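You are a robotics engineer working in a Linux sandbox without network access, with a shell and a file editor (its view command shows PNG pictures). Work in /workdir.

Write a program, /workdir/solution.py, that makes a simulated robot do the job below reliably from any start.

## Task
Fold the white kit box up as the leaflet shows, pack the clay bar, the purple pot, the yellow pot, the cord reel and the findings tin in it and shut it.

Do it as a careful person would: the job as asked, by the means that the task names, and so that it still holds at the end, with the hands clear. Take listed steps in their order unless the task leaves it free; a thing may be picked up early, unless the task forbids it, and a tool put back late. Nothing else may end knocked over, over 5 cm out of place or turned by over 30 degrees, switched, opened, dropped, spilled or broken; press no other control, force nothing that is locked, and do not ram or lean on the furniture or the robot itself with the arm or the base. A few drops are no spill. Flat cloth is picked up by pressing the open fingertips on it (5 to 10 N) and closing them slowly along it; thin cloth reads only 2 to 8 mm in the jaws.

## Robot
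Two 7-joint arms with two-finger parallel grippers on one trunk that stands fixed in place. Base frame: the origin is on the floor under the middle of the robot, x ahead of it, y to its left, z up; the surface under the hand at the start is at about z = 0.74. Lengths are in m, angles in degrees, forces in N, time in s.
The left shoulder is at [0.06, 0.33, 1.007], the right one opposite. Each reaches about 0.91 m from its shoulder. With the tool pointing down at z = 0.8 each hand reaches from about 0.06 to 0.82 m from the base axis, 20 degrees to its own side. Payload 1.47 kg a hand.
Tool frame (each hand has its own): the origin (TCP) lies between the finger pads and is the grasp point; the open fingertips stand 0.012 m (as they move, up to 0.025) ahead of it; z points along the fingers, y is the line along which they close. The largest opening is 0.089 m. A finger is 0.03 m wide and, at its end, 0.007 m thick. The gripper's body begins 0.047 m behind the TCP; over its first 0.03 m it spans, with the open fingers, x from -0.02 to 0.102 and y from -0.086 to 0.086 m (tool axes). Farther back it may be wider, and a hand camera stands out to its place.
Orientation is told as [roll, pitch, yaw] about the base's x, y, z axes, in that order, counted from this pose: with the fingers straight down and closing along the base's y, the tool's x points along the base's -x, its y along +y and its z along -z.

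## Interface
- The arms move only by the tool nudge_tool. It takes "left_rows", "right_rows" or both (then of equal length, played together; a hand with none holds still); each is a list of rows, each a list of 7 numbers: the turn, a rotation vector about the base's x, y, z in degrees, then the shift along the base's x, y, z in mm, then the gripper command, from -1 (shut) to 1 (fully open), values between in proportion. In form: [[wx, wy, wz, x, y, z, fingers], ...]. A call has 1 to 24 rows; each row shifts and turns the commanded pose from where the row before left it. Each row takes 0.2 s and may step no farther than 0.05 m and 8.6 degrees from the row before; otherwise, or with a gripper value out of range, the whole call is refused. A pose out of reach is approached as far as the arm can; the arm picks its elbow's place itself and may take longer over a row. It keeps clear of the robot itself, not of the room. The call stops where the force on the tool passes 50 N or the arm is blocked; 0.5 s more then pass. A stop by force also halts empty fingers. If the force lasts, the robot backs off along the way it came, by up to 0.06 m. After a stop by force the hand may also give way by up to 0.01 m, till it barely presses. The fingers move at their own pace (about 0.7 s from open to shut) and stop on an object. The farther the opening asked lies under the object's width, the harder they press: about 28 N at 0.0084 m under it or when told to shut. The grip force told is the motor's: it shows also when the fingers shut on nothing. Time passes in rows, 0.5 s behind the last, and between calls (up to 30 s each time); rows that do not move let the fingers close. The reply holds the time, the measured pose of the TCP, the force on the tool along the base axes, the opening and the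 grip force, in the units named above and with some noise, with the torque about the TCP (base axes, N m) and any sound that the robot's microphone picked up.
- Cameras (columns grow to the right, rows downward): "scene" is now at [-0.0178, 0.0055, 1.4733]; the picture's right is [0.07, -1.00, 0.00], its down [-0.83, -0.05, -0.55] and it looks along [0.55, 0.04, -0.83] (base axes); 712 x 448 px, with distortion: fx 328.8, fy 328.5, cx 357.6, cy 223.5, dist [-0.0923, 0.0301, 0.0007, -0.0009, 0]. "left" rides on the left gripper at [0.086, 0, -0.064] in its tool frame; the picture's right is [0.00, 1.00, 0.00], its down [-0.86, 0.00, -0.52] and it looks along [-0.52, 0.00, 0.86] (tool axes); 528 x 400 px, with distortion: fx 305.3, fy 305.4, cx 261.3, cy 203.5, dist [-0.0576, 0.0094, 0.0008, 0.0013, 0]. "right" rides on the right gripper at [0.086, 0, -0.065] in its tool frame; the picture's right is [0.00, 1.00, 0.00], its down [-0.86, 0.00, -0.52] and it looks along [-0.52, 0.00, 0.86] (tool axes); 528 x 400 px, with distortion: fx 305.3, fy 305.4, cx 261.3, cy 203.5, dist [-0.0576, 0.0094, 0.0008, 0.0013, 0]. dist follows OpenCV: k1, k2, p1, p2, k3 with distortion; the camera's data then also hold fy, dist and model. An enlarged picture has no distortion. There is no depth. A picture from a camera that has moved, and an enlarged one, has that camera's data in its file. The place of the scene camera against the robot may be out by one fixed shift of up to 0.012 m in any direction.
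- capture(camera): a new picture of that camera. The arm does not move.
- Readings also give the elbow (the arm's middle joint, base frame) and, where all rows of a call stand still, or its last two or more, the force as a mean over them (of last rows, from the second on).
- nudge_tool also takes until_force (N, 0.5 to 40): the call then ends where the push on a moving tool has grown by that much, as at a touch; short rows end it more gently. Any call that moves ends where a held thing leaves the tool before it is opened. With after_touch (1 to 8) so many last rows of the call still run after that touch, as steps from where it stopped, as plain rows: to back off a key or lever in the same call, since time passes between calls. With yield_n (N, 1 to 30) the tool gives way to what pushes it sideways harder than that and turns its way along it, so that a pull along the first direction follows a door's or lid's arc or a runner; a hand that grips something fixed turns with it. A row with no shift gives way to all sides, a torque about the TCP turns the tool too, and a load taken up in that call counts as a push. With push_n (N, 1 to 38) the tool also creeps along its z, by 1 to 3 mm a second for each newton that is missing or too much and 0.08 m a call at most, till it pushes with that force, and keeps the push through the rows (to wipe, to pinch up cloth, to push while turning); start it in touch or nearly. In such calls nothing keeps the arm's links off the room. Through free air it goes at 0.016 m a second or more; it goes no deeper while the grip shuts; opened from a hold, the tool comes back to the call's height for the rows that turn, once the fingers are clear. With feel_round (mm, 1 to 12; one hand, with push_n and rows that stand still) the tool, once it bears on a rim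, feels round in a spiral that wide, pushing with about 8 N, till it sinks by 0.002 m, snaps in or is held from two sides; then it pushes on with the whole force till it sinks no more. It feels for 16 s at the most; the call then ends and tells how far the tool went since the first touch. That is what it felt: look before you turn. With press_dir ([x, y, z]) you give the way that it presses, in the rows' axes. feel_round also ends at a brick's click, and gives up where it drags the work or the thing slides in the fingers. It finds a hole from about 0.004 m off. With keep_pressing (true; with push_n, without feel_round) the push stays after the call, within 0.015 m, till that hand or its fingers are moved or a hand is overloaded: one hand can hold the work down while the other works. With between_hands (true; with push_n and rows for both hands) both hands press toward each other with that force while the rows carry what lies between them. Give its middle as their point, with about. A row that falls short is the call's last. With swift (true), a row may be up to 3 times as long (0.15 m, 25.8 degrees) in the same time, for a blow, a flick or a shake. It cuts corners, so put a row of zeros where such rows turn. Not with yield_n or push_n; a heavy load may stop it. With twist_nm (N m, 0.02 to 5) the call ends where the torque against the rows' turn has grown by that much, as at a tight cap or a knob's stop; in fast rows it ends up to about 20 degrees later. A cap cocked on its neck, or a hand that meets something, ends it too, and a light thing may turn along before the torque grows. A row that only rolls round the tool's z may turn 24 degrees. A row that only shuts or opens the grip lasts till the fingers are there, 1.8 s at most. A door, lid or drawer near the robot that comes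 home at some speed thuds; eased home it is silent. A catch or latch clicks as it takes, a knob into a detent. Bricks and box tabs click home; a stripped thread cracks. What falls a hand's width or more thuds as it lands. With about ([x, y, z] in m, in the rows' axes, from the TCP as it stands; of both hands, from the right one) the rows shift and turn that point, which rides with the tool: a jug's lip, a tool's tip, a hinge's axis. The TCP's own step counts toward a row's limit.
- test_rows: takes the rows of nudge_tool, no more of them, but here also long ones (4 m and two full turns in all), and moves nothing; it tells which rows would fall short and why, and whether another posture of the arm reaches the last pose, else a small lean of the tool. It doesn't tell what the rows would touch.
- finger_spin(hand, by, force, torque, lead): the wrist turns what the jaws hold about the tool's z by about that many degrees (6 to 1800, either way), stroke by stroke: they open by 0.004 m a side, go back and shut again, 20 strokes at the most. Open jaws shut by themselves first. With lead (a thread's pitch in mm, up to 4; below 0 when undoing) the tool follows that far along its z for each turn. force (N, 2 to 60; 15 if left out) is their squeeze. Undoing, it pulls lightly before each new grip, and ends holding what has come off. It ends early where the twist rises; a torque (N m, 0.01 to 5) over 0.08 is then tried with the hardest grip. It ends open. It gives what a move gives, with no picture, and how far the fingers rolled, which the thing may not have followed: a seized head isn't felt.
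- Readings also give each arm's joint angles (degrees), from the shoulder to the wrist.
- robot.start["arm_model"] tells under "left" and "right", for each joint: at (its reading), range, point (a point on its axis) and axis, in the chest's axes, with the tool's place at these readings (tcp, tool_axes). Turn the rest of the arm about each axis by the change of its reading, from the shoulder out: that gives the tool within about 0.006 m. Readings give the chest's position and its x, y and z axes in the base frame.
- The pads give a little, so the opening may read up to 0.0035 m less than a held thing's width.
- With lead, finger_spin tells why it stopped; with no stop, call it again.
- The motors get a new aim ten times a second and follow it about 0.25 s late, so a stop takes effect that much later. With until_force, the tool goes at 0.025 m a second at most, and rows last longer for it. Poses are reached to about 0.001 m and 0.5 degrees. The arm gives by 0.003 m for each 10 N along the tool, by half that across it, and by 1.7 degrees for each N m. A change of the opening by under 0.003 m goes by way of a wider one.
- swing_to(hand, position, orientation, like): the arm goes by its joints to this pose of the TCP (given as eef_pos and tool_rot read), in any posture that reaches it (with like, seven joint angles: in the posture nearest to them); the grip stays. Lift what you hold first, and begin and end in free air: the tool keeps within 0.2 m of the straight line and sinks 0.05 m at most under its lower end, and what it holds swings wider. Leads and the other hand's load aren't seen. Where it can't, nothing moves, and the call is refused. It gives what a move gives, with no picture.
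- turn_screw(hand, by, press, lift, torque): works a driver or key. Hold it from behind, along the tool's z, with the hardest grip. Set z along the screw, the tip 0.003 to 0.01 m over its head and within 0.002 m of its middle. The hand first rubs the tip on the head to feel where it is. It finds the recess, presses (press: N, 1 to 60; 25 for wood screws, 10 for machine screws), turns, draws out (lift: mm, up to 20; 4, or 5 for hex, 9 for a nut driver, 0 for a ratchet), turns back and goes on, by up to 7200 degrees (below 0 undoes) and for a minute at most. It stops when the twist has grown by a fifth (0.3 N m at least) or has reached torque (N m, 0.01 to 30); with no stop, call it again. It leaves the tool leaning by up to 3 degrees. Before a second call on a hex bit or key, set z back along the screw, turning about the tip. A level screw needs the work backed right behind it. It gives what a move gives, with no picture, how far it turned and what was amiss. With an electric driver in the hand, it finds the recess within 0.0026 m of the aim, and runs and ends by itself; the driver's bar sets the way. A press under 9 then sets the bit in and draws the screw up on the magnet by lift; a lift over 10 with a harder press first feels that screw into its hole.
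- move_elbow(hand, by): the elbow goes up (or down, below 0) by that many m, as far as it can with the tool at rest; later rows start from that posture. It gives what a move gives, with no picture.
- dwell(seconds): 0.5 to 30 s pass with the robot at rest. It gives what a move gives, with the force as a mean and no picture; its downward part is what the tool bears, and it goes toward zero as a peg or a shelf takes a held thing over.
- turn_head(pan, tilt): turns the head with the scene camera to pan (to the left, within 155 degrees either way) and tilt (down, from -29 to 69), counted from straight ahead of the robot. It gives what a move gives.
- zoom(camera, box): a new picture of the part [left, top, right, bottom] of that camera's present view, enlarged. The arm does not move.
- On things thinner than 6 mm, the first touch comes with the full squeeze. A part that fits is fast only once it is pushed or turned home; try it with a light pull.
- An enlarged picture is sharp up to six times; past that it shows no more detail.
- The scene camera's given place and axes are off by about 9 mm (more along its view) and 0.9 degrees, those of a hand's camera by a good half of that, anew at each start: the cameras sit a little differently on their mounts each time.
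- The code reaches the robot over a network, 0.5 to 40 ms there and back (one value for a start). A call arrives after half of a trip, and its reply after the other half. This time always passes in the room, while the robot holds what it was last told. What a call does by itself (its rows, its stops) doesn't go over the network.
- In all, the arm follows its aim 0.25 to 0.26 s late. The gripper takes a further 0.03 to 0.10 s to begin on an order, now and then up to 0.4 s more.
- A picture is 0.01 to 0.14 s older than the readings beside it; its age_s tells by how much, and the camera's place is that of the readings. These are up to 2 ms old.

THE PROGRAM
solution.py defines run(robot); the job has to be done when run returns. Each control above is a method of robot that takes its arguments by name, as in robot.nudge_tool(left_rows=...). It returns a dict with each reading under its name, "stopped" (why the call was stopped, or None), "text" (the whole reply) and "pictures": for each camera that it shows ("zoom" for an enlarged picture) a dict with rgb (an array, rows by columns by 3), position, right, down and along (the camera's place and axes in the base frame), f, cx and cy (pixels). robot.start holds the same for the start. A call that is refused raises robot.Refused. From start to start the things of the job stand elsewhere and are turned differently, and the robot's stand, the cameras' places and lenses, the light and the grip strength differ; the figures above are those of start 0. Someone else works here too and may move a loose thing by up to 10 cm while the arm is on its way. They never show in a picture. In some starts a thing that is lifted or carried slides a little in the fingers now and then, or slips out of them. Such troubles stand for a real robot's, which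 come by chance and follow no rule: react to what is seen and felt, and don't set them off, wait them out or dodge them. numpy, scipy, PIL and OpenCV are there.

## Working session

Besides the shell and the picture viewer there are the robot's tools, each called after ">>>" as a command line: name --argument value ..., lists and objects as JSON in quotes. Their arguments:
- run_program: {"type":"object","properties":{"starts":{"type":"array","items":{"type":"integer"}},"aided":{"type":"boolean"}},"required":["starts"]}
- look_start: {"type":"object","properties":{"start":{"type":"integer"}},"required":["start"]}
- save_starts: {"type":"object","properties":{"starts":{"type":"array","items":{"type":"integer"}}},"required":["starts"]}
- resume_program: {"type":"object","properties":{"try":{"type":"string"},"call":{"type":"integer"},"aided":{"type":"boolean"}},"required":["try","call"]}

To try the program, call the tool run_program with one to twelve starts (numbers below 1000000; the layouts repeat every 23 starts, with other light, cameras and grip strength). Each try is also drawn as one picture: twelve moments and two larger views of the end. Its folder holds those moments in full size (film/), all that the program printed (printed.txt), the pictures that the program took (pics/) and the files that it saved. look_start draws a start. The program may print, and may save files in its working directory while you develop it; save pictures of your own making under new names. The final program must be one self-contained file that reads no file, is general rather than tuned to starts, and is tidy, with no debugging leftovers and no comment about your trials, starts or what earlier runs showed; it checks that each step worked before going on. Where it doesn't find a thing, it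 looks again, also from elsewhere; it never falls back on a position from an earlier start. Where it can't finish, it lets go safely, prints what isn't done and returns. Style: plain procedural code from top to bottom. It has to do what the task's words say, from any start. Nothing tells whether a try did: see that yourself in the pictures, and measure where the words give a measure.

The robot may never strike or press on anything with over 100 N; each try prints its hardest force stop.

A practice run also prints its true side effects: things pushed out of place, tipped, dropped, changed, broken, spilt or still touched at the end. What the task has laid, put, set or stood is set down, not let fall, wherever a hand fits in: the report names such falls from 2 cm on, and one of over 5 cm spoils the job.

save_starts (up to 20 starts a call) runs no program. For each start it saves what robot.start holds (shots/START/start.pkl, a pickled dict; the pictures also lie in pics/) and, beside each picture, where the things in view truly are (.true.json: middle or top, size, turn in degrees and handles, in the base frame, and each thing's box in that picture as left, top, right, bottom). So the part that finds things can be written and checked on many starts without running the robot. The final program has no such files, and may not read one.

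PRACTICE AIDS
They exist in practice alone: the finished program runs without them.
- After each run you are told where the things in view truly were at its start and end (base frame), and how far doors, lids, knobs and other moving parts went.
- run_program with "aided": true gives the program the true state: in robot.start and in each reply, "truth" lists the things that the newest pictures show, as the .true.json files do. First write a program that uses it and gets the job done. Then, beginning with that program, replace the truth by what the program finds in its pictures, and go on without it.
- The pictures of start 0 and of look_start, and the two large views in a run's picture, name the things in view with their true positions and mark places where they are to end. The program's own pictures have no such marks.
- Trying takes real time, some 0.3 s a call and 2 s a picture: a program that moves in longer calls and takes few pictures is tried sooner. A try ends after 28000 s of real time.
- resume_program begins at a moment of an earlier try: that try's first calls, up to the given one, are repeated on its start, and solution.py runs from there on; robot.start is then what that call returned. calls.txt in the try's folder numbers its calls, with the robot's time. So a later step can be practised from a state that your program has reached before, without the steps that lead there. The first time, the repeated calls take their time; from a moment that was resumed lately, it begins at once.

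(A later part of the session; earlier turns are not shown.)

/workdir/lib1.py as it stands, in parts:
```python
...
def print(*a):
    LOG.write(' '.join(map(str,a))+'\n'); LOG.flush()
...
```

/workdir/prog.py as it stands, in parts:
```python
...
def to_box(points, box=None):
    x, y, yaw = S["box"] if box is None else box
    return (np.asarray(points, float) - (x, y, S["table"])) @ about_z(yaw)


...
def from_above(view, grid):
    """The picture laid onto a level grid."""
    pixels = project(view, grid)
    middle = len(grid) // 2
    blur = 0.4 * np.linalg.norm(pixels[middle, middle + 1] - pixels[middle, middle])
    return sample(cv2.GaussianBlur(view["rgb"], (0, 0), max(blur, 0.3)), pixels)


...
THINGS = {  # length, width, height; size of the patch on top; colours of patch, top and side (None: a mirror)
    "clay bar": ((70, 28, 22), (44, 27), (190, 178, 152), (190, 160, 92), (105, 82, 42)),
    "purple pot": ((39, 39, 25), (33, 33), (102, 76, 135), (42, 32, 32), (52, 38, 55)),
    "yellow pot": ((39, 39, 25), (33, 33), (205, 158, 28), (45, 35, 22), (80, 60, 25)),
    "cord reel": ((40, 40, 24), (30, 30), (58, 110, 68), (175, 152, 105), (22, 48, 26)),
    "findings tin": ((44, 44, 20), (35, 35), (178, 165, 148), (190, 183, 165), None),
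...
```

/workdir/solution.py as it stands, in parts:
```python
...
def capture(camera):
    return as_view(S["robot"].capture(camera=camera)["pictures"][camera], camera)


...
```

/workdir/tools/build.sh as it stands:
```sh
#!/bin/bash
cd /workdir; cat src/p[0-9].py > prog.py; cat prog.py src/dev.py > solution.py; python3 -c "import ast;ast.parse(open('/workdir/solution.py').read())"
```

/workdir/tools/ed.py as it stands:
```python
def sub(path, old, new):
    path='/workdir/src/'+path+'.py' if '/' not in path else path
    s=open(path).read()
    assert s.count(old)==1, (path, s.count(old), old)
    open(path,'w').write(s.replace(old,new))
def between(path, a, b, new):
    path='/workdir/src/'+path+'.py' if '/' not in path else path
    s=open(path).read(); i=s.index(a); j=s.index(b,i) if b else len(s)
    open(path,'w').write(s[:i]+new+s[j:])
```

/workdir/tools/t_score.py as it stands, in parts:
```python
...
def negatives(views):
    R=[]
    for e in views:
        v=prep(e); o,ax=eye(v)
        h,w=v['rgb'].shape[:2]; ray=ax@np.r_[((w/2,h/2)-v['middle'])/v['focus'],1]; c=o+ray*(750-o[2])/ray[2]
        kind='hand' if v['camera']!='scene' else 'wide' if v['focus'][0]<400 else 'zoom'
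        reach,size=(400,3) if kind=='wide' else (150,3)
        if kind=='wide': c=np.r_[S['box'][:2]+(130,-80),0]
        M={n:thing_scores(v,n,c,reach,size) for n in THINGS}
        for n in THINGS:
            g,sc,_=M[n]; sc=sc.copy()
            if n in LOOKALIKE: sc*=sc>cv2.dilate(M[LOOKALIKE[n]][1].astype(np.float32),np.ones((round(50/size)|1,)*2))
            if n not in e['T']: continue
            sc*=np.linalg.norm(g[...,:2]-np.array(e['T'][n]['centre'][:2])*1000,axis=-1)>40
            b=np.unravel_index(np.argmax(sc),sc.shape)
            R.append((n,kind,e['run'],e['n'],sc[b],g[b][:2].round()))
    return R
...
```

View /workdir/runs/092_start54/film.png

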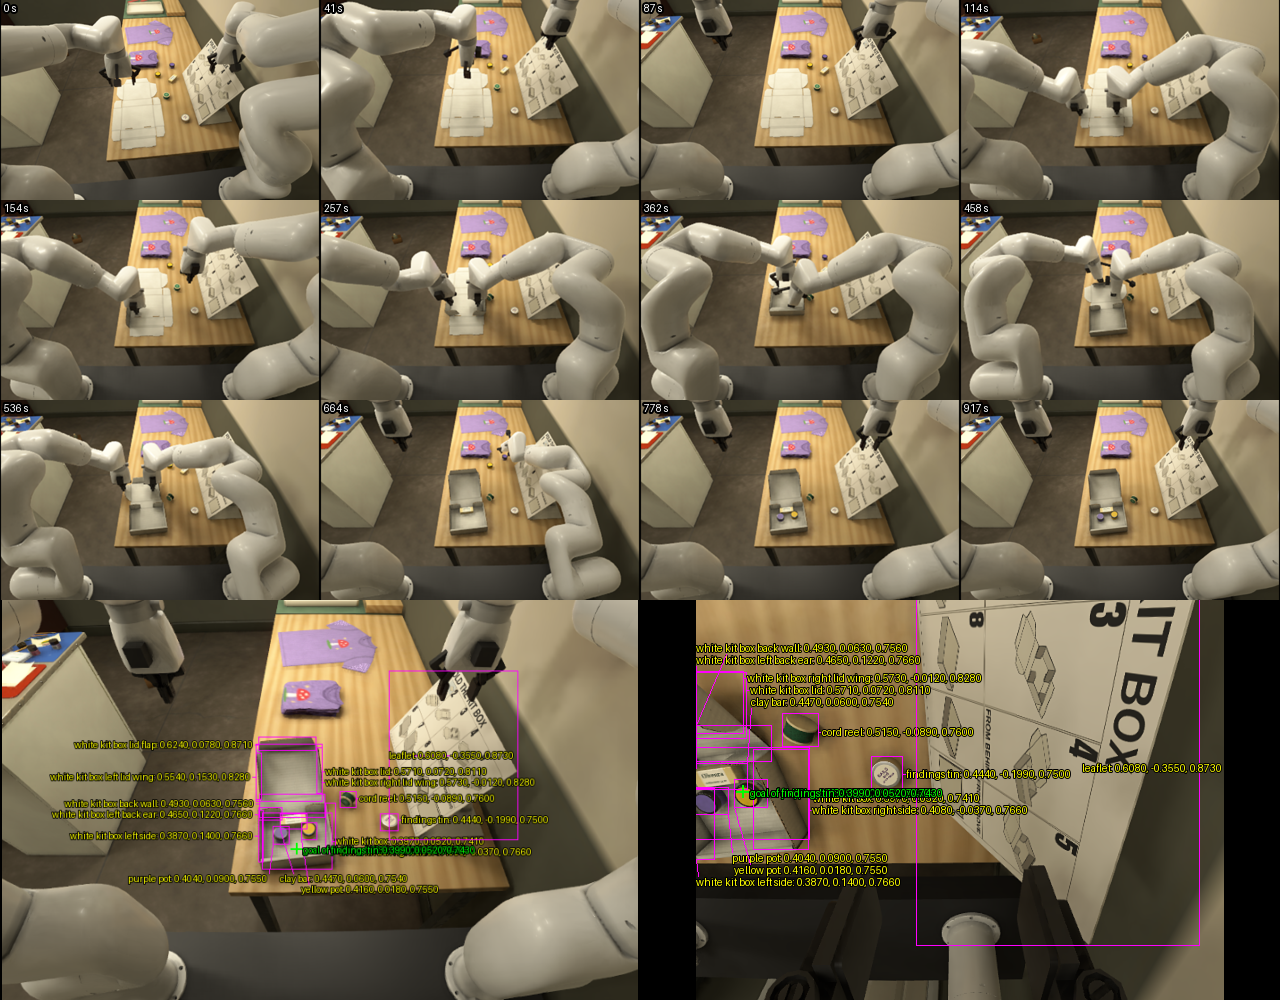

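View /workdir/runs/092_start66/film.png

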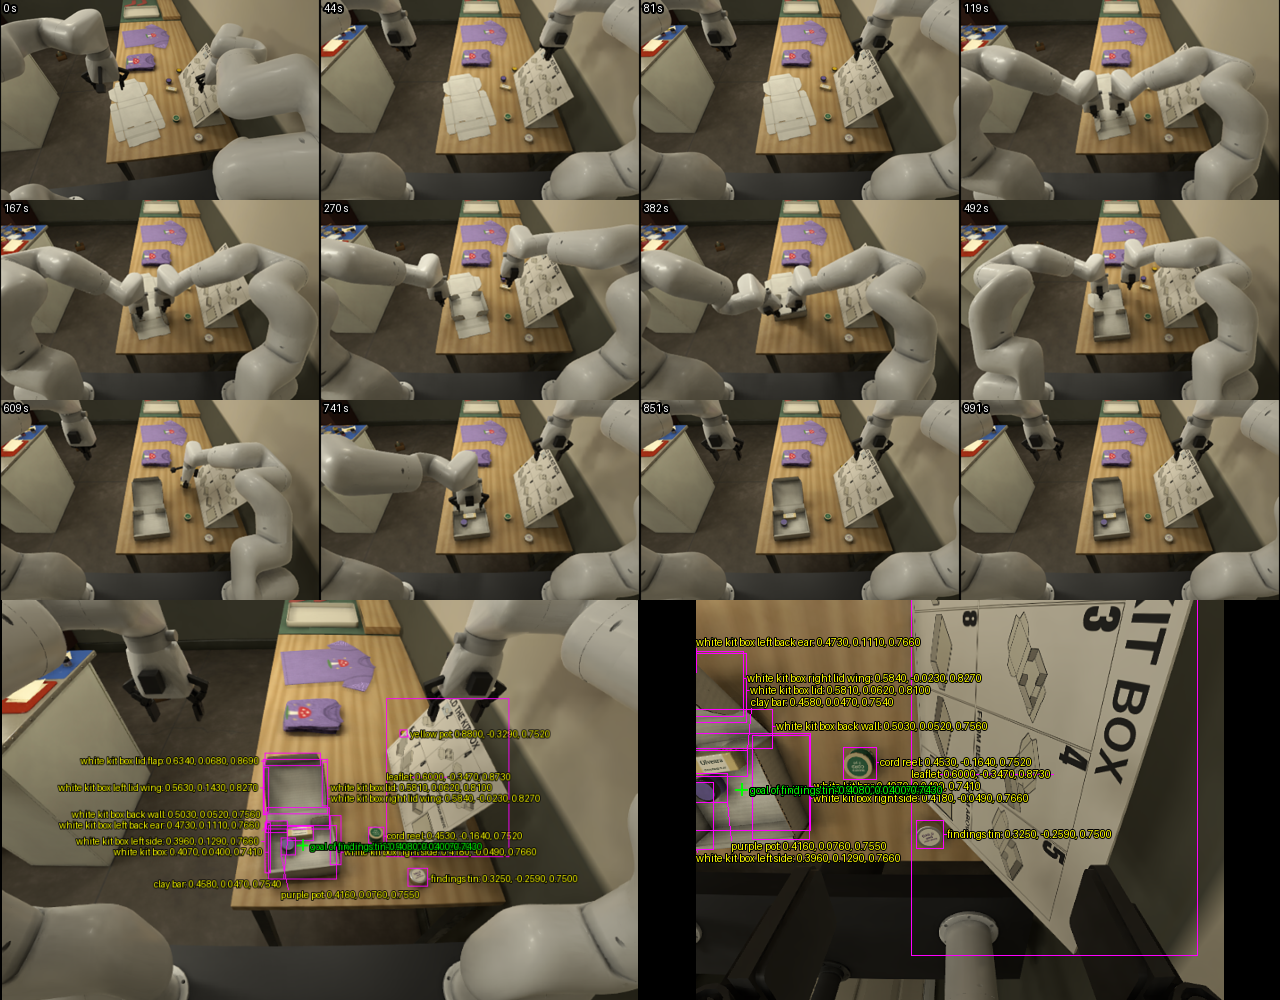

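View /workdir/runs/092_start137/film.png

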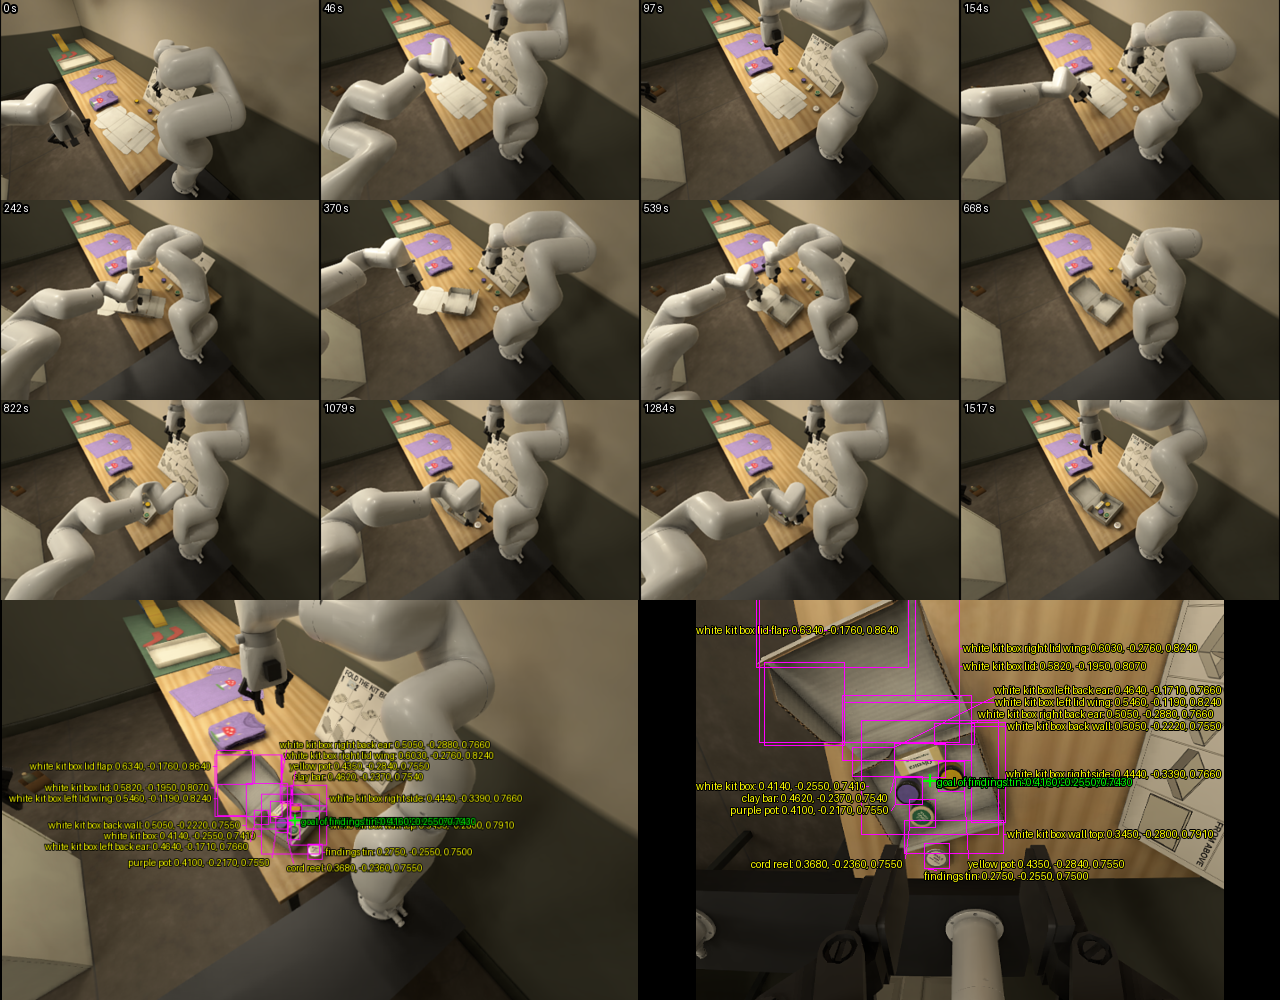

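```bash
cd /workdir; python3 -c "
from PIL import Image
im=Image.open('runs/092_start54/film.png')
out=Image.new('RGB',(1600,800))
for k,i in enumerate([4,5,6,7,8,9,10,11]):
    x,y=(i%4)*320,(i//4)*200
    out.paste(im.crop((x+120,y+40,x+220,y+140)).resize((400,400),Image.LANCZOS),((k%4)*400,(k//4)*400))
out.save('tmp.png')"; head -3 runs/092_start54/calls.txt | cut -c1-300; grep -n "left the tool" runs/092_start54/calls.txt | cut -c1-300; cat src/p6.py
```

```text
1 1.6 s nudge_tool
2 6.9 s nudge_tool
3 12.6 s nudge_tool


# ---------------------------------------------------------------- folding the lid

def crease_flap():
    """Crease the flap short of a right angle, so that it will press on the front wall and keep the lid down."""
    hand = min(SIGN, key=lambda hand: stretch(hand, (325, 25 * SIGN[hand], 50), (0, 0, 10 * SIGN[hand])))
    s = SIGN[hand]
    work_on("flap")
    pin(OTHER[hand], 165, -45 * s, (-90 * s, 0, -8 * s))
    if S["folds"]["flap"] < 20:
        start_crease(hand, (308, 25 * s), (1, 0), (-90 * s, 0, 10 * s), 40)
    push_over(hand, (268, 25 * s), (1, 0), (-90 * s, 0, 10 * s), 40, 135, 5)
    let_go(OTHER[hand])
    view = capture(hand)
    stand_by(hand)
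    check_fold("flap", 62, 110, view)


def crease_wing(hand):
    s, name = SIGN[hand], hand + " wing"
    work_on(name)
    pin(OTHER[hand], 205, -45 * s)
    if S["folds"][name] < 20:
        start_crease(hand, (210, 125.7 * s), (0, s), (0, 0, 0), 42)
    push_over(hand, (210, 84.5 * s), (0, s), (0, 0, 0), 42, 169, 4)
    let_go(OTHER[hand])
    stand_by(hand)
    check_fold(name, 88, 115)


def raise_lid():
    """Take the lid by its right wing and swing it up with the back wall."""
    pin("left", -35, 30, (0, 0, 10))
    work_on("back")
    hinge, start = np.array([76.6, 0, 1.5]), S["folds"]["back"]
    swing = [(*(hinge + rotation([0, -a, 0]) @ (128.4, -83, 12.5)), 0, 15 - 0.6 * a, 0)
             for a in np.linspace(start, 76, 9)]
    travel("right", np.add(swing[0][:3], (5, 1, 56)), swing[0][3:], grip=-0.3, height=85 + 3 * start)
    move("right", swing[0])
    shift("right", (0, 0, 0), grip=-1)
    move("right", *swing[1:], step=10)
    pause(8)
    move("right", (115, -85, 123), step=10)
    shift("right", (0, 0, 0), grip=-0.3)
    shift("right", (-10, 0, 80), 3)
    let_go("left")
    stand_by("right")
    check_fold("back", 22, 90)
```

View /workdir/tmp.png

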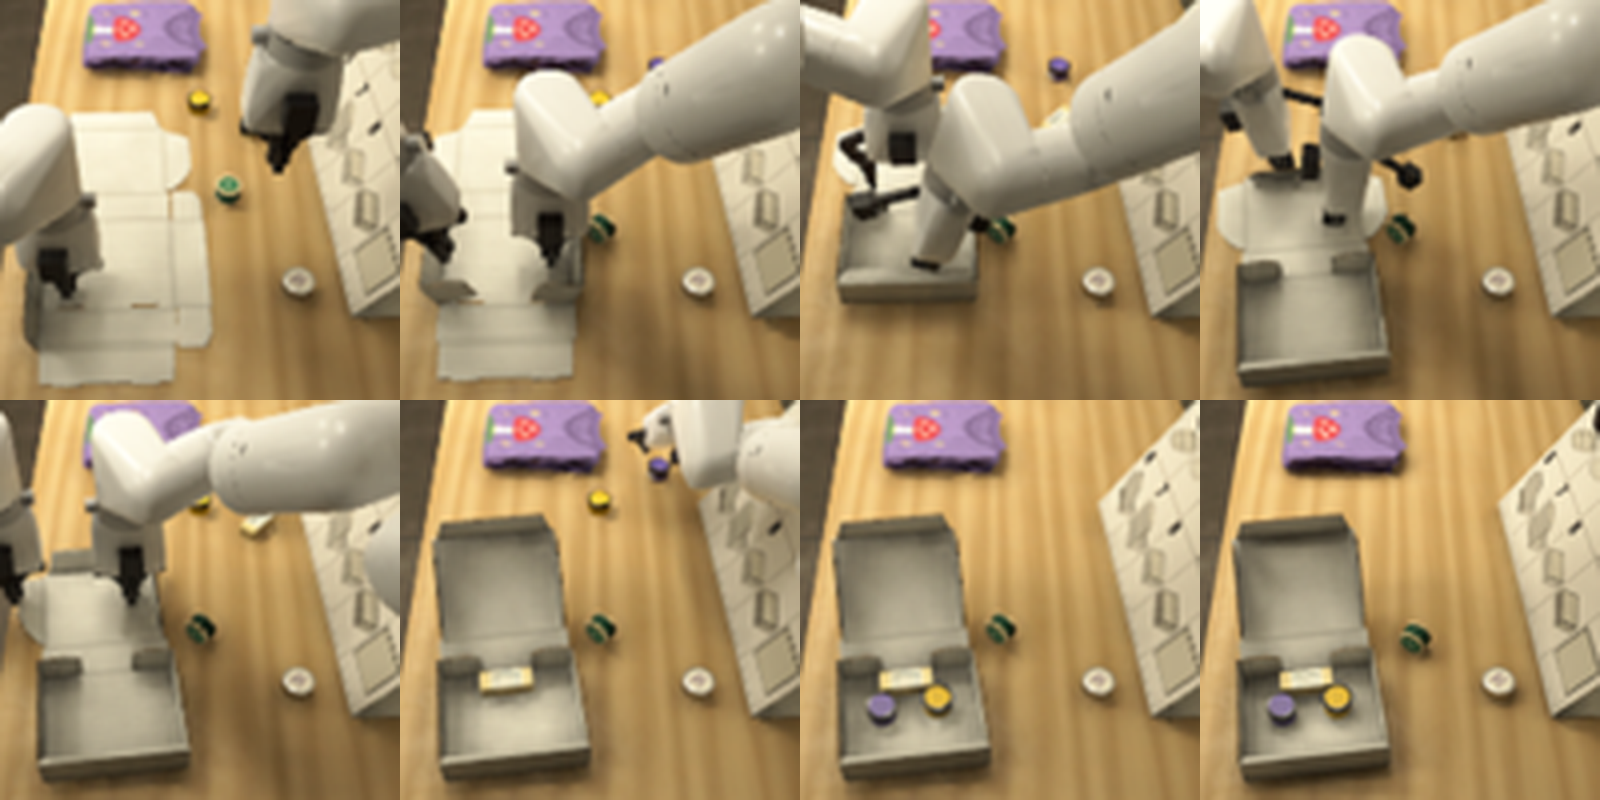

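```bash
cd /workdir; cp -r src src_bak_092; cp prog.py prog_092.py; python3 - <<'E'
exec(open('tools/ed.py').read())
sub('dev','''    return s
class Proxy''','''    for n in THINGS:
        if n in D['N']:
            t = D['N'][n]; p = np.r_[np.array(t['centre']) * 1000, t.get('tilt', 0)]
            if np.abs(p - D['last'].get(n, 0)).max() > 3: s += f"<{n.split()[0]}{p.round().astype(int)} b{to_box(p[:3])[:2].round().astype(int)}> "; D['last'][n] = p
    return s
class Proxy''')
E
tools/build.sh; cat src/p5.py
```

```text
# ---------------------------------------------------------------- folding the tray

def touch_down(hand, height):
    """Lower the hand until it touches what is expected at this height."""
    way = tip(hand)[2] - height + 5
    if not shift(hand, (0, 0, -way), int(way / 1.5), until_force=3):
        raise RuntimeError("the fingers found nothing under them")
    if tip(hand)[2] - lowest_corner(hand) > height + 5:
        raise RuntimeError("the fingers came down on something else")


def follow(holder, before):
    """The card has slid as far as the hand that holds it down has given way."""
    S["box"] = S["box"] + (*world_way(tip(holder) - before)[:2], 0)


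def hold_down(hand, x, y, turn=(0, 0, 0), newtons=25):
    """Pin the card to the table with one hand, and keep pressing."""
    travel(hand, (x, y, 16), turn)
    touch_down(hand, 3)
    touched = tip(hand)
    shift(hand, (0, 0, -3))
    shift(hand, (0, 0, 0), 8, push_n=newtons, keep_pressing=True, press_dir=-UP)
    follow(hand, touched)


def pin(hand, x, y, turn=(0, 0, 0)):
    """Hold the card down and make sure that it lies where it is thought to."""
    hold_down(hand, x, y, turn)
    look()
    if np.linalg.norm(tip(hand)[:2] - (x, y)) > 12:
        raise RuntimeError("the box has moved")


def let_go(hand):
    shift(hand, (0, 0, 75), 4)
    stand_by(hand)


def work_on(name):
    S["panel"] = name
    S["steady"] -= set(family(name))


def check_fold(name, low, high, hand_view=None):
    head_view = look()
    measure_fold(hand_view or head_view, name, np.arange(0, 131, 1.5), family(name))
    if not low <= S["folds"][name] <= high:
        raise RuntimeError(f"the {name} stands at {S['folds'][name]:.0f} degrees")


def lift_edge(hand, edge, out, turn, radius, newtons, angles):
    """Press a fingertip against a flat panel's cut edge and carry it up along its arc. Tells whether it held."""
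    out, held = np.array([*out, 0.0]), tip(OTHER[hand])
    travel(hand, (*edge, 9) + 10 * out, turn)
    level = lowest_corner(hand) + 0.4
    if not shift(hand, (0, 0, level - 1.5 - tip(hand)[2]), 8, until_force=2):
        shift(hand, (0, 0, level + 0.2 - tip(hand)[2]))
    if tip(hand)[2] > level + 1.8:
        raise RuntimeError("the fingers came down on something else")
    shift(hand, (0, 0, -1.2))
    shift(hand, (0, 0, 0), 8, push_n=newtons, press_dir=-out)
    shift(hand, (0, 0, 1.2))
    for start, end in zip((0, *angles), angles):
        arc = [radius * (out * cosd(a) + UP * sind(a)) for a in np.linspace(start, end, int((end - start) / 7) + 1)]
        middle = (start + end) / 2
        play({hand: [[0, 0, 0, *way, -1] for way in np.diff(arc, axis=0)]},
             push_n=newtons, press_dir=-out * cosd(middle) - UP * sind(middle))
        bearing_on = np.linalg.norm(force(hand)) > 2.5
        if not bearing_on:
            break
    clear = tip(hand) + 15 * UP
    move(hand, clear, (*edge, clear[2]) + 18 * out)
    follow(OTHER[hand], held)
    return bearing_on


def start_crease(hand, edge, out, turn, radius, newtons=14, angles=(28, 55)):
    """Lift a flat panel so far that it stays off the table and a finger fits under it."""
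    if not any(lift_edge(hand, edge, out, turn, radius, newtons, angles) for _ in range(3)):
        raise RuntimeError("the fingertip slips off the card's edge")


def push_path(crease, out, radius, angles):
    """Where the fingertips are while they push a panel from outside through these angles."""
    out = np.array([*out, 0.0])
    path = []
    for a in angles:
        if a <= 90:
            aside, height = radius * cosd(a) + 14, max(3, radius * sind(a) - 20)
        else:
            aside = (radius - 13) * cosd(a) + 1.5 * sind(a) + np.interp(a, (130, 160), (12.5, 6))
            height = (radius - 13) * sind(a) - 1.5 * cosd(a) - np.interp(a, (130, 160), (8, 0))
        path.append((*crease, 1.5) + aside * out + height * UP)
    return path


def push_over(hand, crease, out, turn, radius, angle, seconds):
    """Get under a started panel, push it over to an angle and hold it there until the crease has set."""
    path = push_path(crease, out, radius, (0, 30, 45, 60, 75, 90, *np.linspace(100, angle, int((angle - 82) / 11))))
    start = path[0] + np.r_[out, 0] * 4 + 1.5 * UP
    if np.linalg.norm(tip(hand) - start) > 60:
        travel(hand, start + 30 * UP, turn)
    move(hand, start, *path[1:], step=12)
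    pause(seconds)
    move(hand, *path[-2:5:-2], path[5], path[4] + np.r_[out, 0] * 20 + 50 * UP, step=20)


def fold_side(hand):
    s, name = SIGN[hand], hand + " side"
    work_on(name)
    crossed = shoulder(hand)[1] * s < -150
    pin(OTHER[hand], -45, -55 * s, (0, 10 * crossed, 0))
    if S["folds"][name] < 20:
        start_crease(hand, (-45, 138.2 * s), (0, s), (0, 0, 0), 49.2)
    push_over(hand, (-45, 89 * s), (0, s), (0, 0, 0), 49.2, 127, 8)
    let_go(OTHER[hand])
    stand_by(hand)
    check_fold(name, 55, 100)


def fold_ears(hand):
    """Sweep both ears of one side inward, then stand that side up again."""
    s = SIGN[hand]
    work_on(hand + " side")
    pin(OTHER[hand], 0, -60 * s)
    for end, ear in ((-1, hand + " front ear"), (1, hand + " back ear")):
        if S["folds"][ear] < 75:
            path = [(end * x, s * y, z) for x, y, z in (
                (120, 132, 10), (120, 95, 10), (120, 78, 11), (114, 64, 15), (102, 53, 21), (85, 48, 24), (68, 46, 24),
                (50, 52, 24), (40, 62, 24), (36, 72, 24), (42, 58, 24), (45, 70, 80))]
            travel(hand, path[0], (0, 0, 15 * s))
            move(hand, *path[1:10], step=10)
            pause(0.5)
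            move(hand, *path[10:], step=20)
    travel(hand, (0, 140 * s, 15), (0, 0, 0))
    move(hand, (0, 115 * s, 20), (0, 102 * s, 24), step=10)
    pause(4)
    move(hand, (0, 135 * s, 24), (0, 140 * s, 80))
    let_go(OTHER[hand])
    stand_by(hand)
    view = look()
    measure_fold(view, hand + " side", range(40, 101, 3), [hand + " side"])
    for ear in (hand + " front ear", hand + " back ear"):
        measure_fold(view, ear, range(0, 131, 3), [ear])
    if min(S["folds"][hand + " front ear"], S["folds"][hand + " back ear"]) < 75:
        raise RuntimeError("an ear is not folded in")


def raise_front():
    """Start the creases of the rim and the inner wall, then push the front wall upright."""
    work_on("front")
    pin("left", 50, 15, (0, 15, 0))
    if not S["folds"]["rim"]:
        start_crease("right", (-179.5, 0), (-1, 0), (90, 0, 0), 52, 8, (28, 55, 62))
        S["folds"].update(rim=16, inner=7)
    else:
        travel("right", (-200, 0, 60), (0, 0, 0), height=110)
    move("right", (-205, 0, 50, 0, -15, 0), (-205, 0, 18))
    move("right", (-205, 0, 7), (-190, 0, 7), (-175, 0, 15),
         *[(-85.9 - 95 * cosd(a), 0, 95 * sind(a) - 23.8) for a in (32, 42, 52)],
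         *[(-92.6 - 77 * cosd(a), 0, 77 * sind(a) - 2.5) for a in (58, 70, 82, 92)], step=10)
    pause(4)
    move("right", (-130, 0, 72), (-175, 0, 55, 90, 0, 0))
    S["folds"]["front"] = 41
    let_go("left")
    stand_by("right")
    check_fold("front", 20, 70)


def roll_front():
    """While one hand holds the sides upright by their back ears, roll the front over the front ears."""
    path = [(-140, 62), (-118, 78), (-98, 89), (-80, 95), (-66, 95), (-54, 88), (-43, 74), (-33, 60), (-28, 47)]
    if S["folds"]["inner"] > 40:
        path = [(-140, 66), (-100, 66), (-80, 64), (-62, 62), (-46, 57), (-32, 48)]
    travel("right", (-185, -20, path[0][1]), (90, 0, -15), height=130)
    travel("left", (75, 0, 64), (0, 0, 0), grip=1, height=90)
    lean = turn_of("left")[1:].clip(-3, 3)
    play({"left": [[lean[1], -lean[0], 0, 0, 0, 0, 1]]})  # level, so that both fingers bear alike
    shift("left", (0, 0, -28), 10, until_force=6)
    shift("left", (-5, 0, 0), 8, push_n=14, keep_pressing=True, press_dir=-UP)
    if tip("left")[2] < 26:
        raise RuntimeError("the fingers missed the back ears")
    caught = move("right", *[(x, -20, z) for x, z in (*path, (-32, 35), (-40, 26))], step=8, until_force=25)
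    S["folds"].update(rim=45, inner=62)
    pause(2)
    if caught or tip("left")[2] < 12 or tip("right")[2] > 40:
        raise RuntimeError("the front did not roll over the ears")
    shift("left", (0, 0, 50), 3)


def seat_front():
    """One hand pushes the inner wall's tabs along the floor to their slots, and the other presses them home."""
    hold_down("left", 98, 45, (0, 0, 18), 30)
    x = tip("right")[0]
    move("right", (x + 9, -16, 21, 0, 3, -10), (x + 2, -16, 14), step=8)
    shift("right", (-14, 0, -1), 7)
    shift("right", (0, 0, 0), 14, push_n=15, press_dir=(-1, 0, 0))
    if abs(tip("right")[0] + 55) > 20:
        raise RuntimeError("the inner wall is not where it should be")
    shift("right", (0, 0, -8), 14, push_n=22, keep_pressing=True, press_dir=-UP)
    shift("left", (0, 20, 80), 4)
    S["box"] = S["box"] + (*world_way((tip("right")[0] + 53.5, 0, 0))[:2], 0)
    move("left", (40, 72, 85, 0, 0, 20), (-73, 68, 80), (-73, 68, 68))
    touch_down("left", 54)
    shift("left", (0, 0, 0), 12, push_n=32, keep_pressing=True, press_dir=-UP)
    shift("right", (18, 0, 16), 3)
    let_go("right")
    let_go("left")


def lock_front():
    if not S["clicks"]:
        roll_front()
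        seat_front()
    if not S["clicks"]:
        raise RuntimeError("the front's tabs did not click home")
    S["folds"].update({"front": 90, "rim": 87, "inner": 93, "left side": 89, "right side": 89})
    S["steady"] |= {"left side", "right side", "rim", "left back ear", "right back ear"}
    S.update(panel=None, stage=None)
    look()
```

>>> run_program --starts '[54,66,137]' --aided true

```text
start 54: the program ran to its end; ended at 904 s after 465 calls; force stops 0; side effects: none; picture: runs/093_start54/film.png
truly, at the start (base frame, m): white kit box middle [0.484, 0.058, 0.741], turned -89.0 degrees; clay bar middle [0.76, -0.179, 0.751], turned -42.0 degrees; white kit box inside top [0.486, 0.058, 0.743], turned -89.0 degrees; purple pot middle [0.897, -0.194, 0.752], turned 153.0 degrees; yellow pot middle [0.806, -0.083, 0.752], turned 65.0 degrees; cord reel middle [0.612, -0.116, 0.752], turned -59.0 degrees; findings tin middle [0.444, -0.199, 0.75], turned -49.0 degrees; leaflet middle [0.608, -0.355, 0.873], turned -179.0 degrees; white kit box left side middle [0.482, 0.172, 0.741], turned to 0.0 degrees (shut 90.0, open 0.0); white kit box back wall middle [0.585, 0.06, 0.741], turned to -0.0 degrees (shut 90.0, open 0.0); white kit box left back ear middle [0.583, 0.173, 0.741], turned to 0.0 degrees (shut 90.0, open 0.0); white kit box front wall middle [0.383, 0.057, 0.741], turned to -0.0 degrees (shut 90.0, open 0.0); white kit box left front ear middle [0.38, 0.17, 0.741], turned to -0.0 degrees (shut 90.0, open 0.0); white kit box right side middle [0.485, -0.055, 0.741], turned to 0.0 degrees (shut 90.0, open 0.0); white kit box wall top middle [0.355, 0.057, 0.741], turned to -0.0 degrees (shut 90.0, open 0.0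); white kit box lid middle [0.681, 0.061, 0.741], turned to 0.0 degrees (shut 90.0, open 0.0)
truly, at the end (base frame, m): white kit box middle [0.392, 0.052, 0.741], turned -84.0 degrees; white kit box left side middle [0.384, 0.14, 0.766], turned to 89.7 degrees (shut 90.0, open 0.0); white kit box left lid wing middle [0.389, 0.135, 0.768], turned to 94.1 degrees (shut 90.0, open 0.0); white kit box right side middle [0.401, -0.037, 0.766], turned to 89.7 degrees (shut 90.0, open 0.0); white kit box right lid wing middle [0.406, -0.032, 0.768], turned to 90.8 degrees (shut 90.0, open 0.0); white kit box left front ear middle [0.313, 0.104, 0.766], turned to 89.6 degrees (shut 90.0, open 0.0); white kit box left back ear middle [0.459, 0.12, 0.766], turned to 89.4 degrees (shut 90.0, open 0.0); white kit box right back ear middle [0.472, -0.002, 0.766], turned to 89.4 degrees (shut 90.0, open 0.0); leaflet middle [0.608, -0.355, 0.873], turned -179.0 degrees; white kit box lid middle [0.399, 0.052, 0.787], turned to 95.0 degrees (shut 90.0, open 0.0); white kit box wall top middle [0.319, 0.044, 0.791], turned to 87.1 degrees (shut 90.0, open 0.0); white kit box right front ear middle [0.325, -0.015, 0.766], turned to 89.6 degrees (shut 90.0, open 0.0); white kit box inner wall middle [0.323, 0.045, 0.767], turned to 92.0 degrees (shut 90.0, open 0.0); white kit box lid flap middle [0.328, 0.045, 0.764], turned to 84.7 degrees (shut 90.0, open 0.0); white kit box front wall middle [0.316, 0.044, 0.766], turned to 89.4 degrees (shut 90.0, open 0.0); white kit box back wall middle [0.47, 0.059, 0.766], turned to 87.6 degrees (shut 90.0, open 0.0)
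truly, parts that move: white kit box left side turns from 90 (shut) to 0 (open) degrees: 0 at the start, -0.1 to 123.5 on the way, 89.7 at the end; white kit box back wall turns from 90 (shut) to 0 (open) degrees: -0 at the start, -0.2 to 90.5 on the way, 87.6 at the end; white kit box left back ear turns from 90 (shut) to 0 (open) degrees: 0 at the start, 0 to 161.4 on the way, 89.4 at the end; white kit box front wall turns from 90 (shut) to 0 (open) degrees: -0 at the start, -0 to 90.6 on the way, 89.4 at the end; white kit box left front ear turns from 90 (shut) to 0 (open) degrees: -0 at the start, -0 to 163.6 on the way, 89.6 at the end; white kit box right side turns from 90 (shut) to 0 (open) degrees: 0 at the start, 0 to 127.1 on the way, 89.7 at the end; white kit box wall top turns from 90 (shut) to 0 (open) degrees: -0 at the start, -0 to 89.4 on the way, 87.1 at the end; white kit box lid turns from 90 (shut) to 0 (open) degrees: 0 at the start, -13.1 to 95 on the way, 95 at the end
Trouble in pack: the findings tin has moved
The box is folded, packed and shut.

start 66: the program ran to its end; ended at 853 s after 435 calls; force stops 0; side effects: none; picture: runs/093_start66/film.png
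truly, at the start (base frame, m): white kit box middle [0.512, 0.057, 0.741], turned -77.0 degrees; clay bar middle [0.681, -0.177, 0.751], turned -111.0 degrees; white kit box inside top [0.513, 0.058, 0.743], turned -77.0 degrees; purple pot middle [0.758, -0.172, 0.752], turned 161.0 degrees; yellow pot middle [0.857, -0.264, 0.752], turned -93.0 degrees; cord reel middle [0.453, -0.164, 0.752], turned 90.0 degrees; findings tin middle [0.325, -0.259, 0.75], turned -70.0 degrees; leaflet middle [0.6, -0.347, 0.873], turned -180.0 degrees; white kit box left side middle [0.486, 0.168, 0.741], turned to 0.0 degrees (shut 90.0, open 0.0); white kit box left front ear middle [0.386, 0.144, 0.741], turned to -0.0 degrees (shut 90.0, open 0.0); white kit box front wall middle [0.413, 0.034, 0.741], turned to -0.0 degrees (shut 90.0, open 0.0); white kit box wall top middle [0.386, 0.028, 0.741], turned to -0.0 degrees (shut 90.0, open 0.0); white kit box right front ear middle [0.438, -0.077, 0.741], turned to -0.0 degrees (shut 90.0, open 0.0); white kit box inner wall middle [0.359, 0.022, 0.741], turned to -0.0 degrees (shut 90.0, open 0.0); white kit box left back ear middle [0.584, 0.191, 0.741], turned to 0.0 degrees (shut 90.0, open 0.0); white kit box back wall middle [0.61, 0.08, 0.741], turned to -0.0 degrees (shut 90.0, open 0.0)
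truly, at the end (base frame, m): white kit box middle [0.409, 0.049, 0.741], turned -88.0 degrees; white kit box inside top [0.41, 0.05, 0.743], turned -88.0 degrees; findings tin middle [0.374, 0.01, 0.753], turned 1.0 degrees; white kit box left side middle [0.405, 0.139, 0.766], turned to 89.7 degrees (shut 90.0, open 0.0); white kit box left lid wing middle [0.41, 0.133, 0.769], turned to 94.5 degrees (shut 90.0, open 0.0); white kit box right side middle [0.412, -0.04, 0.766], turned to 89.7 degrees (shut 90.0, open 0.0); white kit box right lid wing middle [0.417, -0.035, 0.768], turned to 90.2 degrees (shut 90.0, open 0.0); leaflet middle [0.6, -0.347, 0.873], turned -180.0 degrees; white kit box left front ear middle [0.333, 0.106, 0.766], turned to 89.6 degrees (shut 90.0, open 0.0); white kit box right back ear middle [0.485, -0.009, 0.766], turned to 89.4 degrees (shut 90.0, open 0.0); white kit box left back ear middle [0.479, 0.114, 0.766], turned to 89.4 degrees (shut 90.0, open 0.0); white kit box lid middle [0.416, 0.05, 0.787], turned to 94.9 degrees (shut 90.0, open 0.0); white kit box wall top middle [0.335, 0.046, 0.791], turned to 87.1 degrees (shut 90.0, open 0.0); white kit box right front ear middle [0.338, -0.014, 0.766], turned to 89.6 degrees (shut 90.0, open 0.0); white kit box inner wall middle [0.339, 0.046, 0.767], turned to 92.0 degrees (shut 90.0, open 0.0); white kit box lid flap middle [0.343, 0.047, 0.764], turned to 84.8 degrees (shut 90.0, open 0.0)
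truly, parts that move: white kit box left side turns from 90 (shut) to 0 (open) degrees: 0 at the start, 0 to 127.1 on the way, 89.7 at the end; white kit box left front ear turns from 90 (shut) to 0 (open) degrees: -0 at the start, -0 to 163.6 on the way, 89.6 at the end; white kit box front wall turns from 90 (shut) to 0 (open) degrees: -0 at the start, -0.1 to 90.6 on the way, 89.4 at the end; white kit box wall top turns from 90 (shut) to 0 (open) degrees: -0 at the start, -0 to 89.3 on the way, 87.1 at the end; white kit box right front ear turns from 90 (shut) to 0 (open) degrees: -0 at the start, -0 to 163.6 on the way, 89.6 at the end; white kit box inner wall turns from 90 (shut) to 0 (open) degrees: -0 at the start, -0 to 110.6 on the way, 92 at the end; white kit box left back ear turns from 90 (shut) to 0 (open) degrees: 0 at the start, 0 to 161.4 on the way, 89.4 at the end; white kit box back wall turns from 90 (shut) to 0 (open) degrees: -0 at the start, -0.1 to 90.5 on the way, 87.6 at the end
The box is folded, packed and shut.

start 137: the program ran to its end; ended at 891 s after 439 calls; force stops 0; side effects: none; picture: runs/093_start137/film.png
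truly, at the start (base frame, m): white kit box middle [0.534, -0.288, 0.741], turned -80.0 degrees; clay bar middle [0.487, -0.502, 0.751], turned 112.0 degrees; white kit box inside top [0.535, -0.288, 0.743], turned -80.0 degrees; purple pot middle [0.569, -0.508, 0.752], turned -101.0 degrees; yellow pot middle [0.737, -0.496, 0.752], turned -105.0 degrees; cord reel middle [0.408, -0.516, 0.752], turned -180.0 degrees; findings tin middle [0.308, -0.424, 0.75], turned 94.0 degrees; white kit box left side middle [0.514, -0.176, 0.741], turned to 0.0 degrees (shut 90.0, open 0.0); white kit box left front ear middle [0.413, -0.193, 0.741], turned to -0.0 degrees (shut 90.0, open 0.0); leaflet middle [0.542, -0.665, 0.873], turned -179.0 degrees; white kit box right front ear middle [0.452, -0.417, 0.741], turned to -0.0 degrees (shut 90.0, open 0.0); white kit box left back ear middle [0.614, -0.159, 0.741], turned to 0.0 degrees (shut 90.0, open 0.0); white kit box right side middle [0.553, -0.4, 0.741], turned to 0.0 degrees (shut 90.0, open 0.0); white kit box inner wall middle [0.379, -0.314, 0.741], turned to 0.0 degrees (shut 90.0, open 0.0); white kit box wall top middle [0.406, -0.31, 0.741], turned to -0.0 degrees (shut 90.0, open 0.0); white kit box front wall middle [0.434, -0.305, 0.741], turned to -0.0 degrees (shut 90.0, open 0.0)
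truly, at the end (base frame, m): white kit box middle [0.414, -0.244, 0.741], turned -72.0 degrees; clay bar middle [0.462, -0.231, 0.754], turned 109.0 degrees; yellow pot middle [0.432, -0.278, 0.755], turned -81.0 degrees; findings tin middle [0.392, -0.291, 0.753], turned -171.0 degrees; leaflet middle [0.542, -0.665, 0.873], turned -179.0 degrees; white kit box left back ear middle [0.464, -0.162, 0.766], turned to 89.5 degrees (shut 90.0, open 0.0); white kit box back wall middle [0.487, -0.219, 0.766], turned to 87.6 degrees (shut 90.0, open 0.0); white kit box left lid wing middle [0.392, -0.164, 0.768], turned to 97.0 degrees (shut 90.0, open 0.0); white kit box left side middle [0.386, -0.159, 0.766], turned to 89.7 degrees (shut 90.0, open 0.0); white kit box lid middle [0.42, -0.242, 0.787], turned to 95.0 degrees (shut 90.0, open 0.0); white kit box left front ear middle [0.325, -0.21, 0.766], turned to 89.6 degrees (shut 90.0, open 0.0); white kit box wall top middle [0.344, -0.267, 0.791], turned to 87.1 degrees (shut 90.0, open 0.0); white kit box right side middle [0.442, -0.328, 0.766], turned to 89.7 degrees (shut 90.0, open 0.0); white kit box right lid wing middle [0.445, -0.322, 0.768], turned to 90.6 degrees (shut 90.0, open 0.0); white kit box lid flap middle [0.352, -0.264, 0.764], turned to 84.7 degrees (shut 90.0, open 0.0); white kit box inner wall middle [0.348, -0.266, 0.767], turned to 92.1 degrees (shut 90.0, open 0.0)
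truly, parts that move: white kit box left side turns from 90 (shut) to 0 (open) degrees: 0 at the start, 0 to 128.3 on the way, 89.7 at the end; white kit box left front ear turns from 90 (shut) to 0 (open) degrees: -0 at the start, -0 to 167.9 on the way, 89.6 at the end; white kit box right front ear turns from 90 (shut) to 0 (open) degrees: -0 at the start, -0 to 162.2 on the way, 89.6 at the end; white kit box left back ear turns from 90 (shut) to 0 (open) degrees: 0 at the start, 0 to 164.2 on the way, 89.5 at the end; white kit box right side turns from 90 (shut) to 0 (open) degrees: 0 at the start, 0 to 125.4 on the way, 89.7 at the end; white kit box inner wall turns from 90 (shut) to 0 (open) degrees: 0 at the start, 0 to 110.6 on the way, 92.1 at the end; white kit box wall top turns from 90 (shut) to 0 (open) degrees: -0 at the start, -0 to 88.9 on the way, 87.1 at the end; white kit box front wall turns from 90 (shut) to 0 (open) degrees: -0 at the start, -0.1 to 90.3 on the way, 89.4 at the end
The box is folded, packed and shut.
```

```bash
cd /workdir; grep -n '>>' runs/093_start54/log.txt | cut -c1-80 | head -12; grep -h '<' runs/093_start54/log.txt | sed -e 's/\(^[^:]*:\).*\( <[a-z]*\[.*\)/\1\2/' | cut -c1-150 | grep findings | head; awk '$1>=55 && $1<=140 {printf "%s:%s:%s ", $1,$2,substr($4,1,1)}' runs/092_start54/calls.txt; echo; echo;  awk '$1>=55 && $1<=140 {printf "%s:%s:%s ", $1,$2,substr($4,1,1)}' runs/093_start54/calls.txt; echo; for s in 54 66 137; do echo $s; awk '$1>=290 {printf "%s", substr($4,1,1); if ($1%10==9) printf " %d:", $1+1}' runs/092_start$s/calls.txt; echo; done
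```

```text
1:>> raise_arms at call 0
7:>> find_box at call 5
42:>> survey at call 39
63:>> fold_side left at call 50
100:>> place_box tray at call 85
121:>> fold_side right at call 94
143:>> fold_ears right at call 114
170:>> fold_ears left at call 137
197:>> raise_front at call 160
222:>> lock_front at call 183
253:>> place_box lid at call 213
288:>> crease_flap at call 234
1 [2] attempt/raise_arms/move: <findings[444 -199 750 0] b[444 -199]> 
420 [786] pick_up/cross_to/move: <findings[410 -145 750 0] b[-3 -198]> 
421 [786] pack/pick_up/pause: <findings[407 -140 750 0] b[-6 -193]> 
435 [809] pack/pick_up/shift: <findings[407 -142 770 0] b[-6 -195]> 
436 [813] set_down/cross_to/move: <findings[354 12 792 0] b[-40 -35]> 
437 [818] pack/set_down/shift: <findings[355 11 753 0] b[-39 -36]> STOP touch
438 [818] pack/set_down/shift: <findings[361 12 753 0] b[-33 -36]> 
55:105.1:z 56:108.5:n 57:110.7:n 58:111.4:n 59:112.2:n 60:114.4:n 61:115.1:n 62:116.4:n 63:117.5:n 64:118.7:n 65:123.0:n 66:131.5:d 67:133.5:n 68:134.8:n 69:137.3:n 70:139.3:n 71:139.3:z 72:140.9:z 73:141.3:c 74:143.1:z 75:143.5:z 76:144.0:z 77:144.1:z 78:144.1:c 79:144.4:z 80:144.4:z 81:148.1:n 82:150.7:n 83:151.5:n 84:153.6:n 85:153.6:z 86:156.1:n 87:158.1:n 88:158.8:n 89:160.9:n 90:161.7:n 91:163.0:n 92:164.3:n 93:165.5:n 94:169.8:n 95:178.3:d 96:180.2:n 97:181.6:n 98:184.1:n 99:186.2:n 100:186.3:z 101:190.3:n 102:193.0:n 103:193.8:n 104:195.9:n 105:195.9:z 106:198.5:n 107:203.9:n 108:204.8:n 109:205.8:d 110:207.3:n 111:210.6:n 112:216.8:n 113:217.7:n 114:218.7:d 115:220.2:n 116:222.3:n 117:223.9:n 118:228.4:d 119:229.5:n 120:230.8:n 121:233.4:n 122:235.3:n 123:235.3:z 124:240.4:n 125:243.2:n 126:243.9:n 127:246.1:n 128:246.1:z 129:248.5:n 130:253.9:n 131:254.8:n 132:255.8:d 133:257.3:n 134:260.0:n 135:265.4:n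 136:266.3:n 137:267.3:d 138:269.0:n 139:271.1:n 140:272.9:n 

55:91.9:z 56:95.1:n 57:97.2:n 58:98.0:n 59:98.7:n 60:100.8:n 61:101.5:n 62:102.9:n 63:104.0:n 64:105.9:n 65:108.1:n 66:108.8:n 67:111.0:n 68:111.7:n 69:113.0:n 70:114.1:n 71:116.0:n 72:118.5:n 73:119.2:n 74:121.3:n 75:122.0:n 76:123.3:n 77:124.5:n 78:125.6:n 79:129.9:n 80:138.4:d 81:140.4:n 82:141.7:n 83:144.2:n 84:146.1:n 85:146.2:z 86:146.6:z 87:146.7:z 88:146.8:c 89:146.9:z 90:147.0:z 91:147.3:z 92:147.6:c 93:148.7:z 94:148.9:z 95:152.1:n 96:154.3:n 97:155.1:n 98:157.2:n 99:157.2:z 100:159.7:n 101:162.0:n 102:162.9:n 103:165.0:n 104:165.7:n 105:167.0:n 106:168.2:n 107:169.3:n 108:173.6:n 109:182.1:d 110:184.1:n 111:185.4:n 112:187.9:n 113:190.0:n 114:190.1:z 115:193.3:n 116:196.2:n 117:196.9:n 118:199.0:n 119:199.1:z 120:201.6:n 121:206.9:n 122:207.9:n 123:208.9:d 124:210.4:n 125:213.1:n 126:218.4:n 127:219.4:n 128:220.4:d 129:221.9:n 130:224.8:n 131:226.3:n 132:230.8:d 133:231.9:n 134:233.3:n 135:235.8:n 136:237.7:n 137:237.8:z 138:240.9:n 139:243.5:n 140:244.2:n 
54
nnnndnnnnn 300:nznsnnszzs 310:ndcnnnnnnn 320:nnnnsnszsz 330:zsndcnnnnn 340:nnnnnzszzs 350:ndcnnnnnnn 360:nnnnnszszz 370:sndcnnnnnn 380:nnnnnsnzzz 390:ndcnnnnnnn 400:nsnsnzzznd 410:cnnnzzzndc 420:nnnzzzndcn 430:nnzzzndcnn 440:n
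66
dnnnnnnzns 300:nnzzndcnnn 310:nnnnnnnnnz 320:zzndcnnnnn 330:nnnnnnzzzn 340:nnnnzzzzcn 350:dcnsnndcnn 360:ndcnnndcnn 370:dcnndcnndc 380:nzzzzcndcn 390:ndcnnndcnn 400:ndcnndcnnd 410:cnndcnzzzz 420:cndcnndcnn 430:ndcnnndcnn 440:dcnndcnndc 450:nzzzzcndcn 460:ndcnnndcnn 470:ndcnndcnnd 480:cnndcn
137
znnnnznnnn 300:dnnnnnnznn 310:szzndcnnnn 320:nnnnnnnzzz 330:ndcnnnnnnn 340:nnnnzzzndc 350:nnnnnnnnnn 360:nzzzndcnnn 370:nnnnnnnnzz 380:znnndcnnnn 390:nnnnnnnsnn 400:zzznnndcnn 410:nnnnnnnnsn 420:znzznnndcn 430:nnnnnnnnnn 440:snnzzznnnd 450:cnnnnnnnnn 460:nnsnnzzznn 470:ndcnnnnnnn 480:nnnnsnznzz 490:nnndcnnnnn 500:nnnnnnsnzn 510:zznnndcnnn 520:nnzzzzcznn 530:ndcnnnnnnn 540:nnnsnznzzn 550:nndcnnnnnn 560:nnnnnsnznz 570:znnndcnnnn 580:nnnnnnnsnz 590:nzznnndcnn 600:nnnnnnnnns 610:nznzznnndc 620:nnnnnnnnnn 630:nsnznzznnn 640:dcnnnnnnnn 650:nnnsnznzzn 660:nndcnnnnnn 670:nnnnnsnzn
```

```bash
cd /workdir; cat > probe.py <<'E'
import pickle
def run(robot):
    out={}
    r=robot.dwell(seconds=0.5); out['now']=r
    for c in ('scene','left','right'):
        out[c]=robot.capture(camera=c)
    seen={t['name']:t for c in ('scene','left','right') for t in out[c]['truth']}
    for n in ('white kit box','clay bar','purple pot','yellow pot','cord reel','findings tin'):
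        if n in seen: print(n,[round(1000*v) for v in seen[n]['centre']],seen[n].get('yaw'),seen[n].get('tilt'))
    print(r['left_eef_pos'],r['left_tool_rot'],r['left_joint angles'],r['right_eef_pos'],r['right_tool_rot'],r['right_joint angles'])
    print([l for l in robot.start['text'].split('\n') if 'reach' in l or 'stop' in l])
    pickle.dump(out,open('probe.pkl','wb'))
E
cp probe.py solution.py
```

```text
(no output)
```

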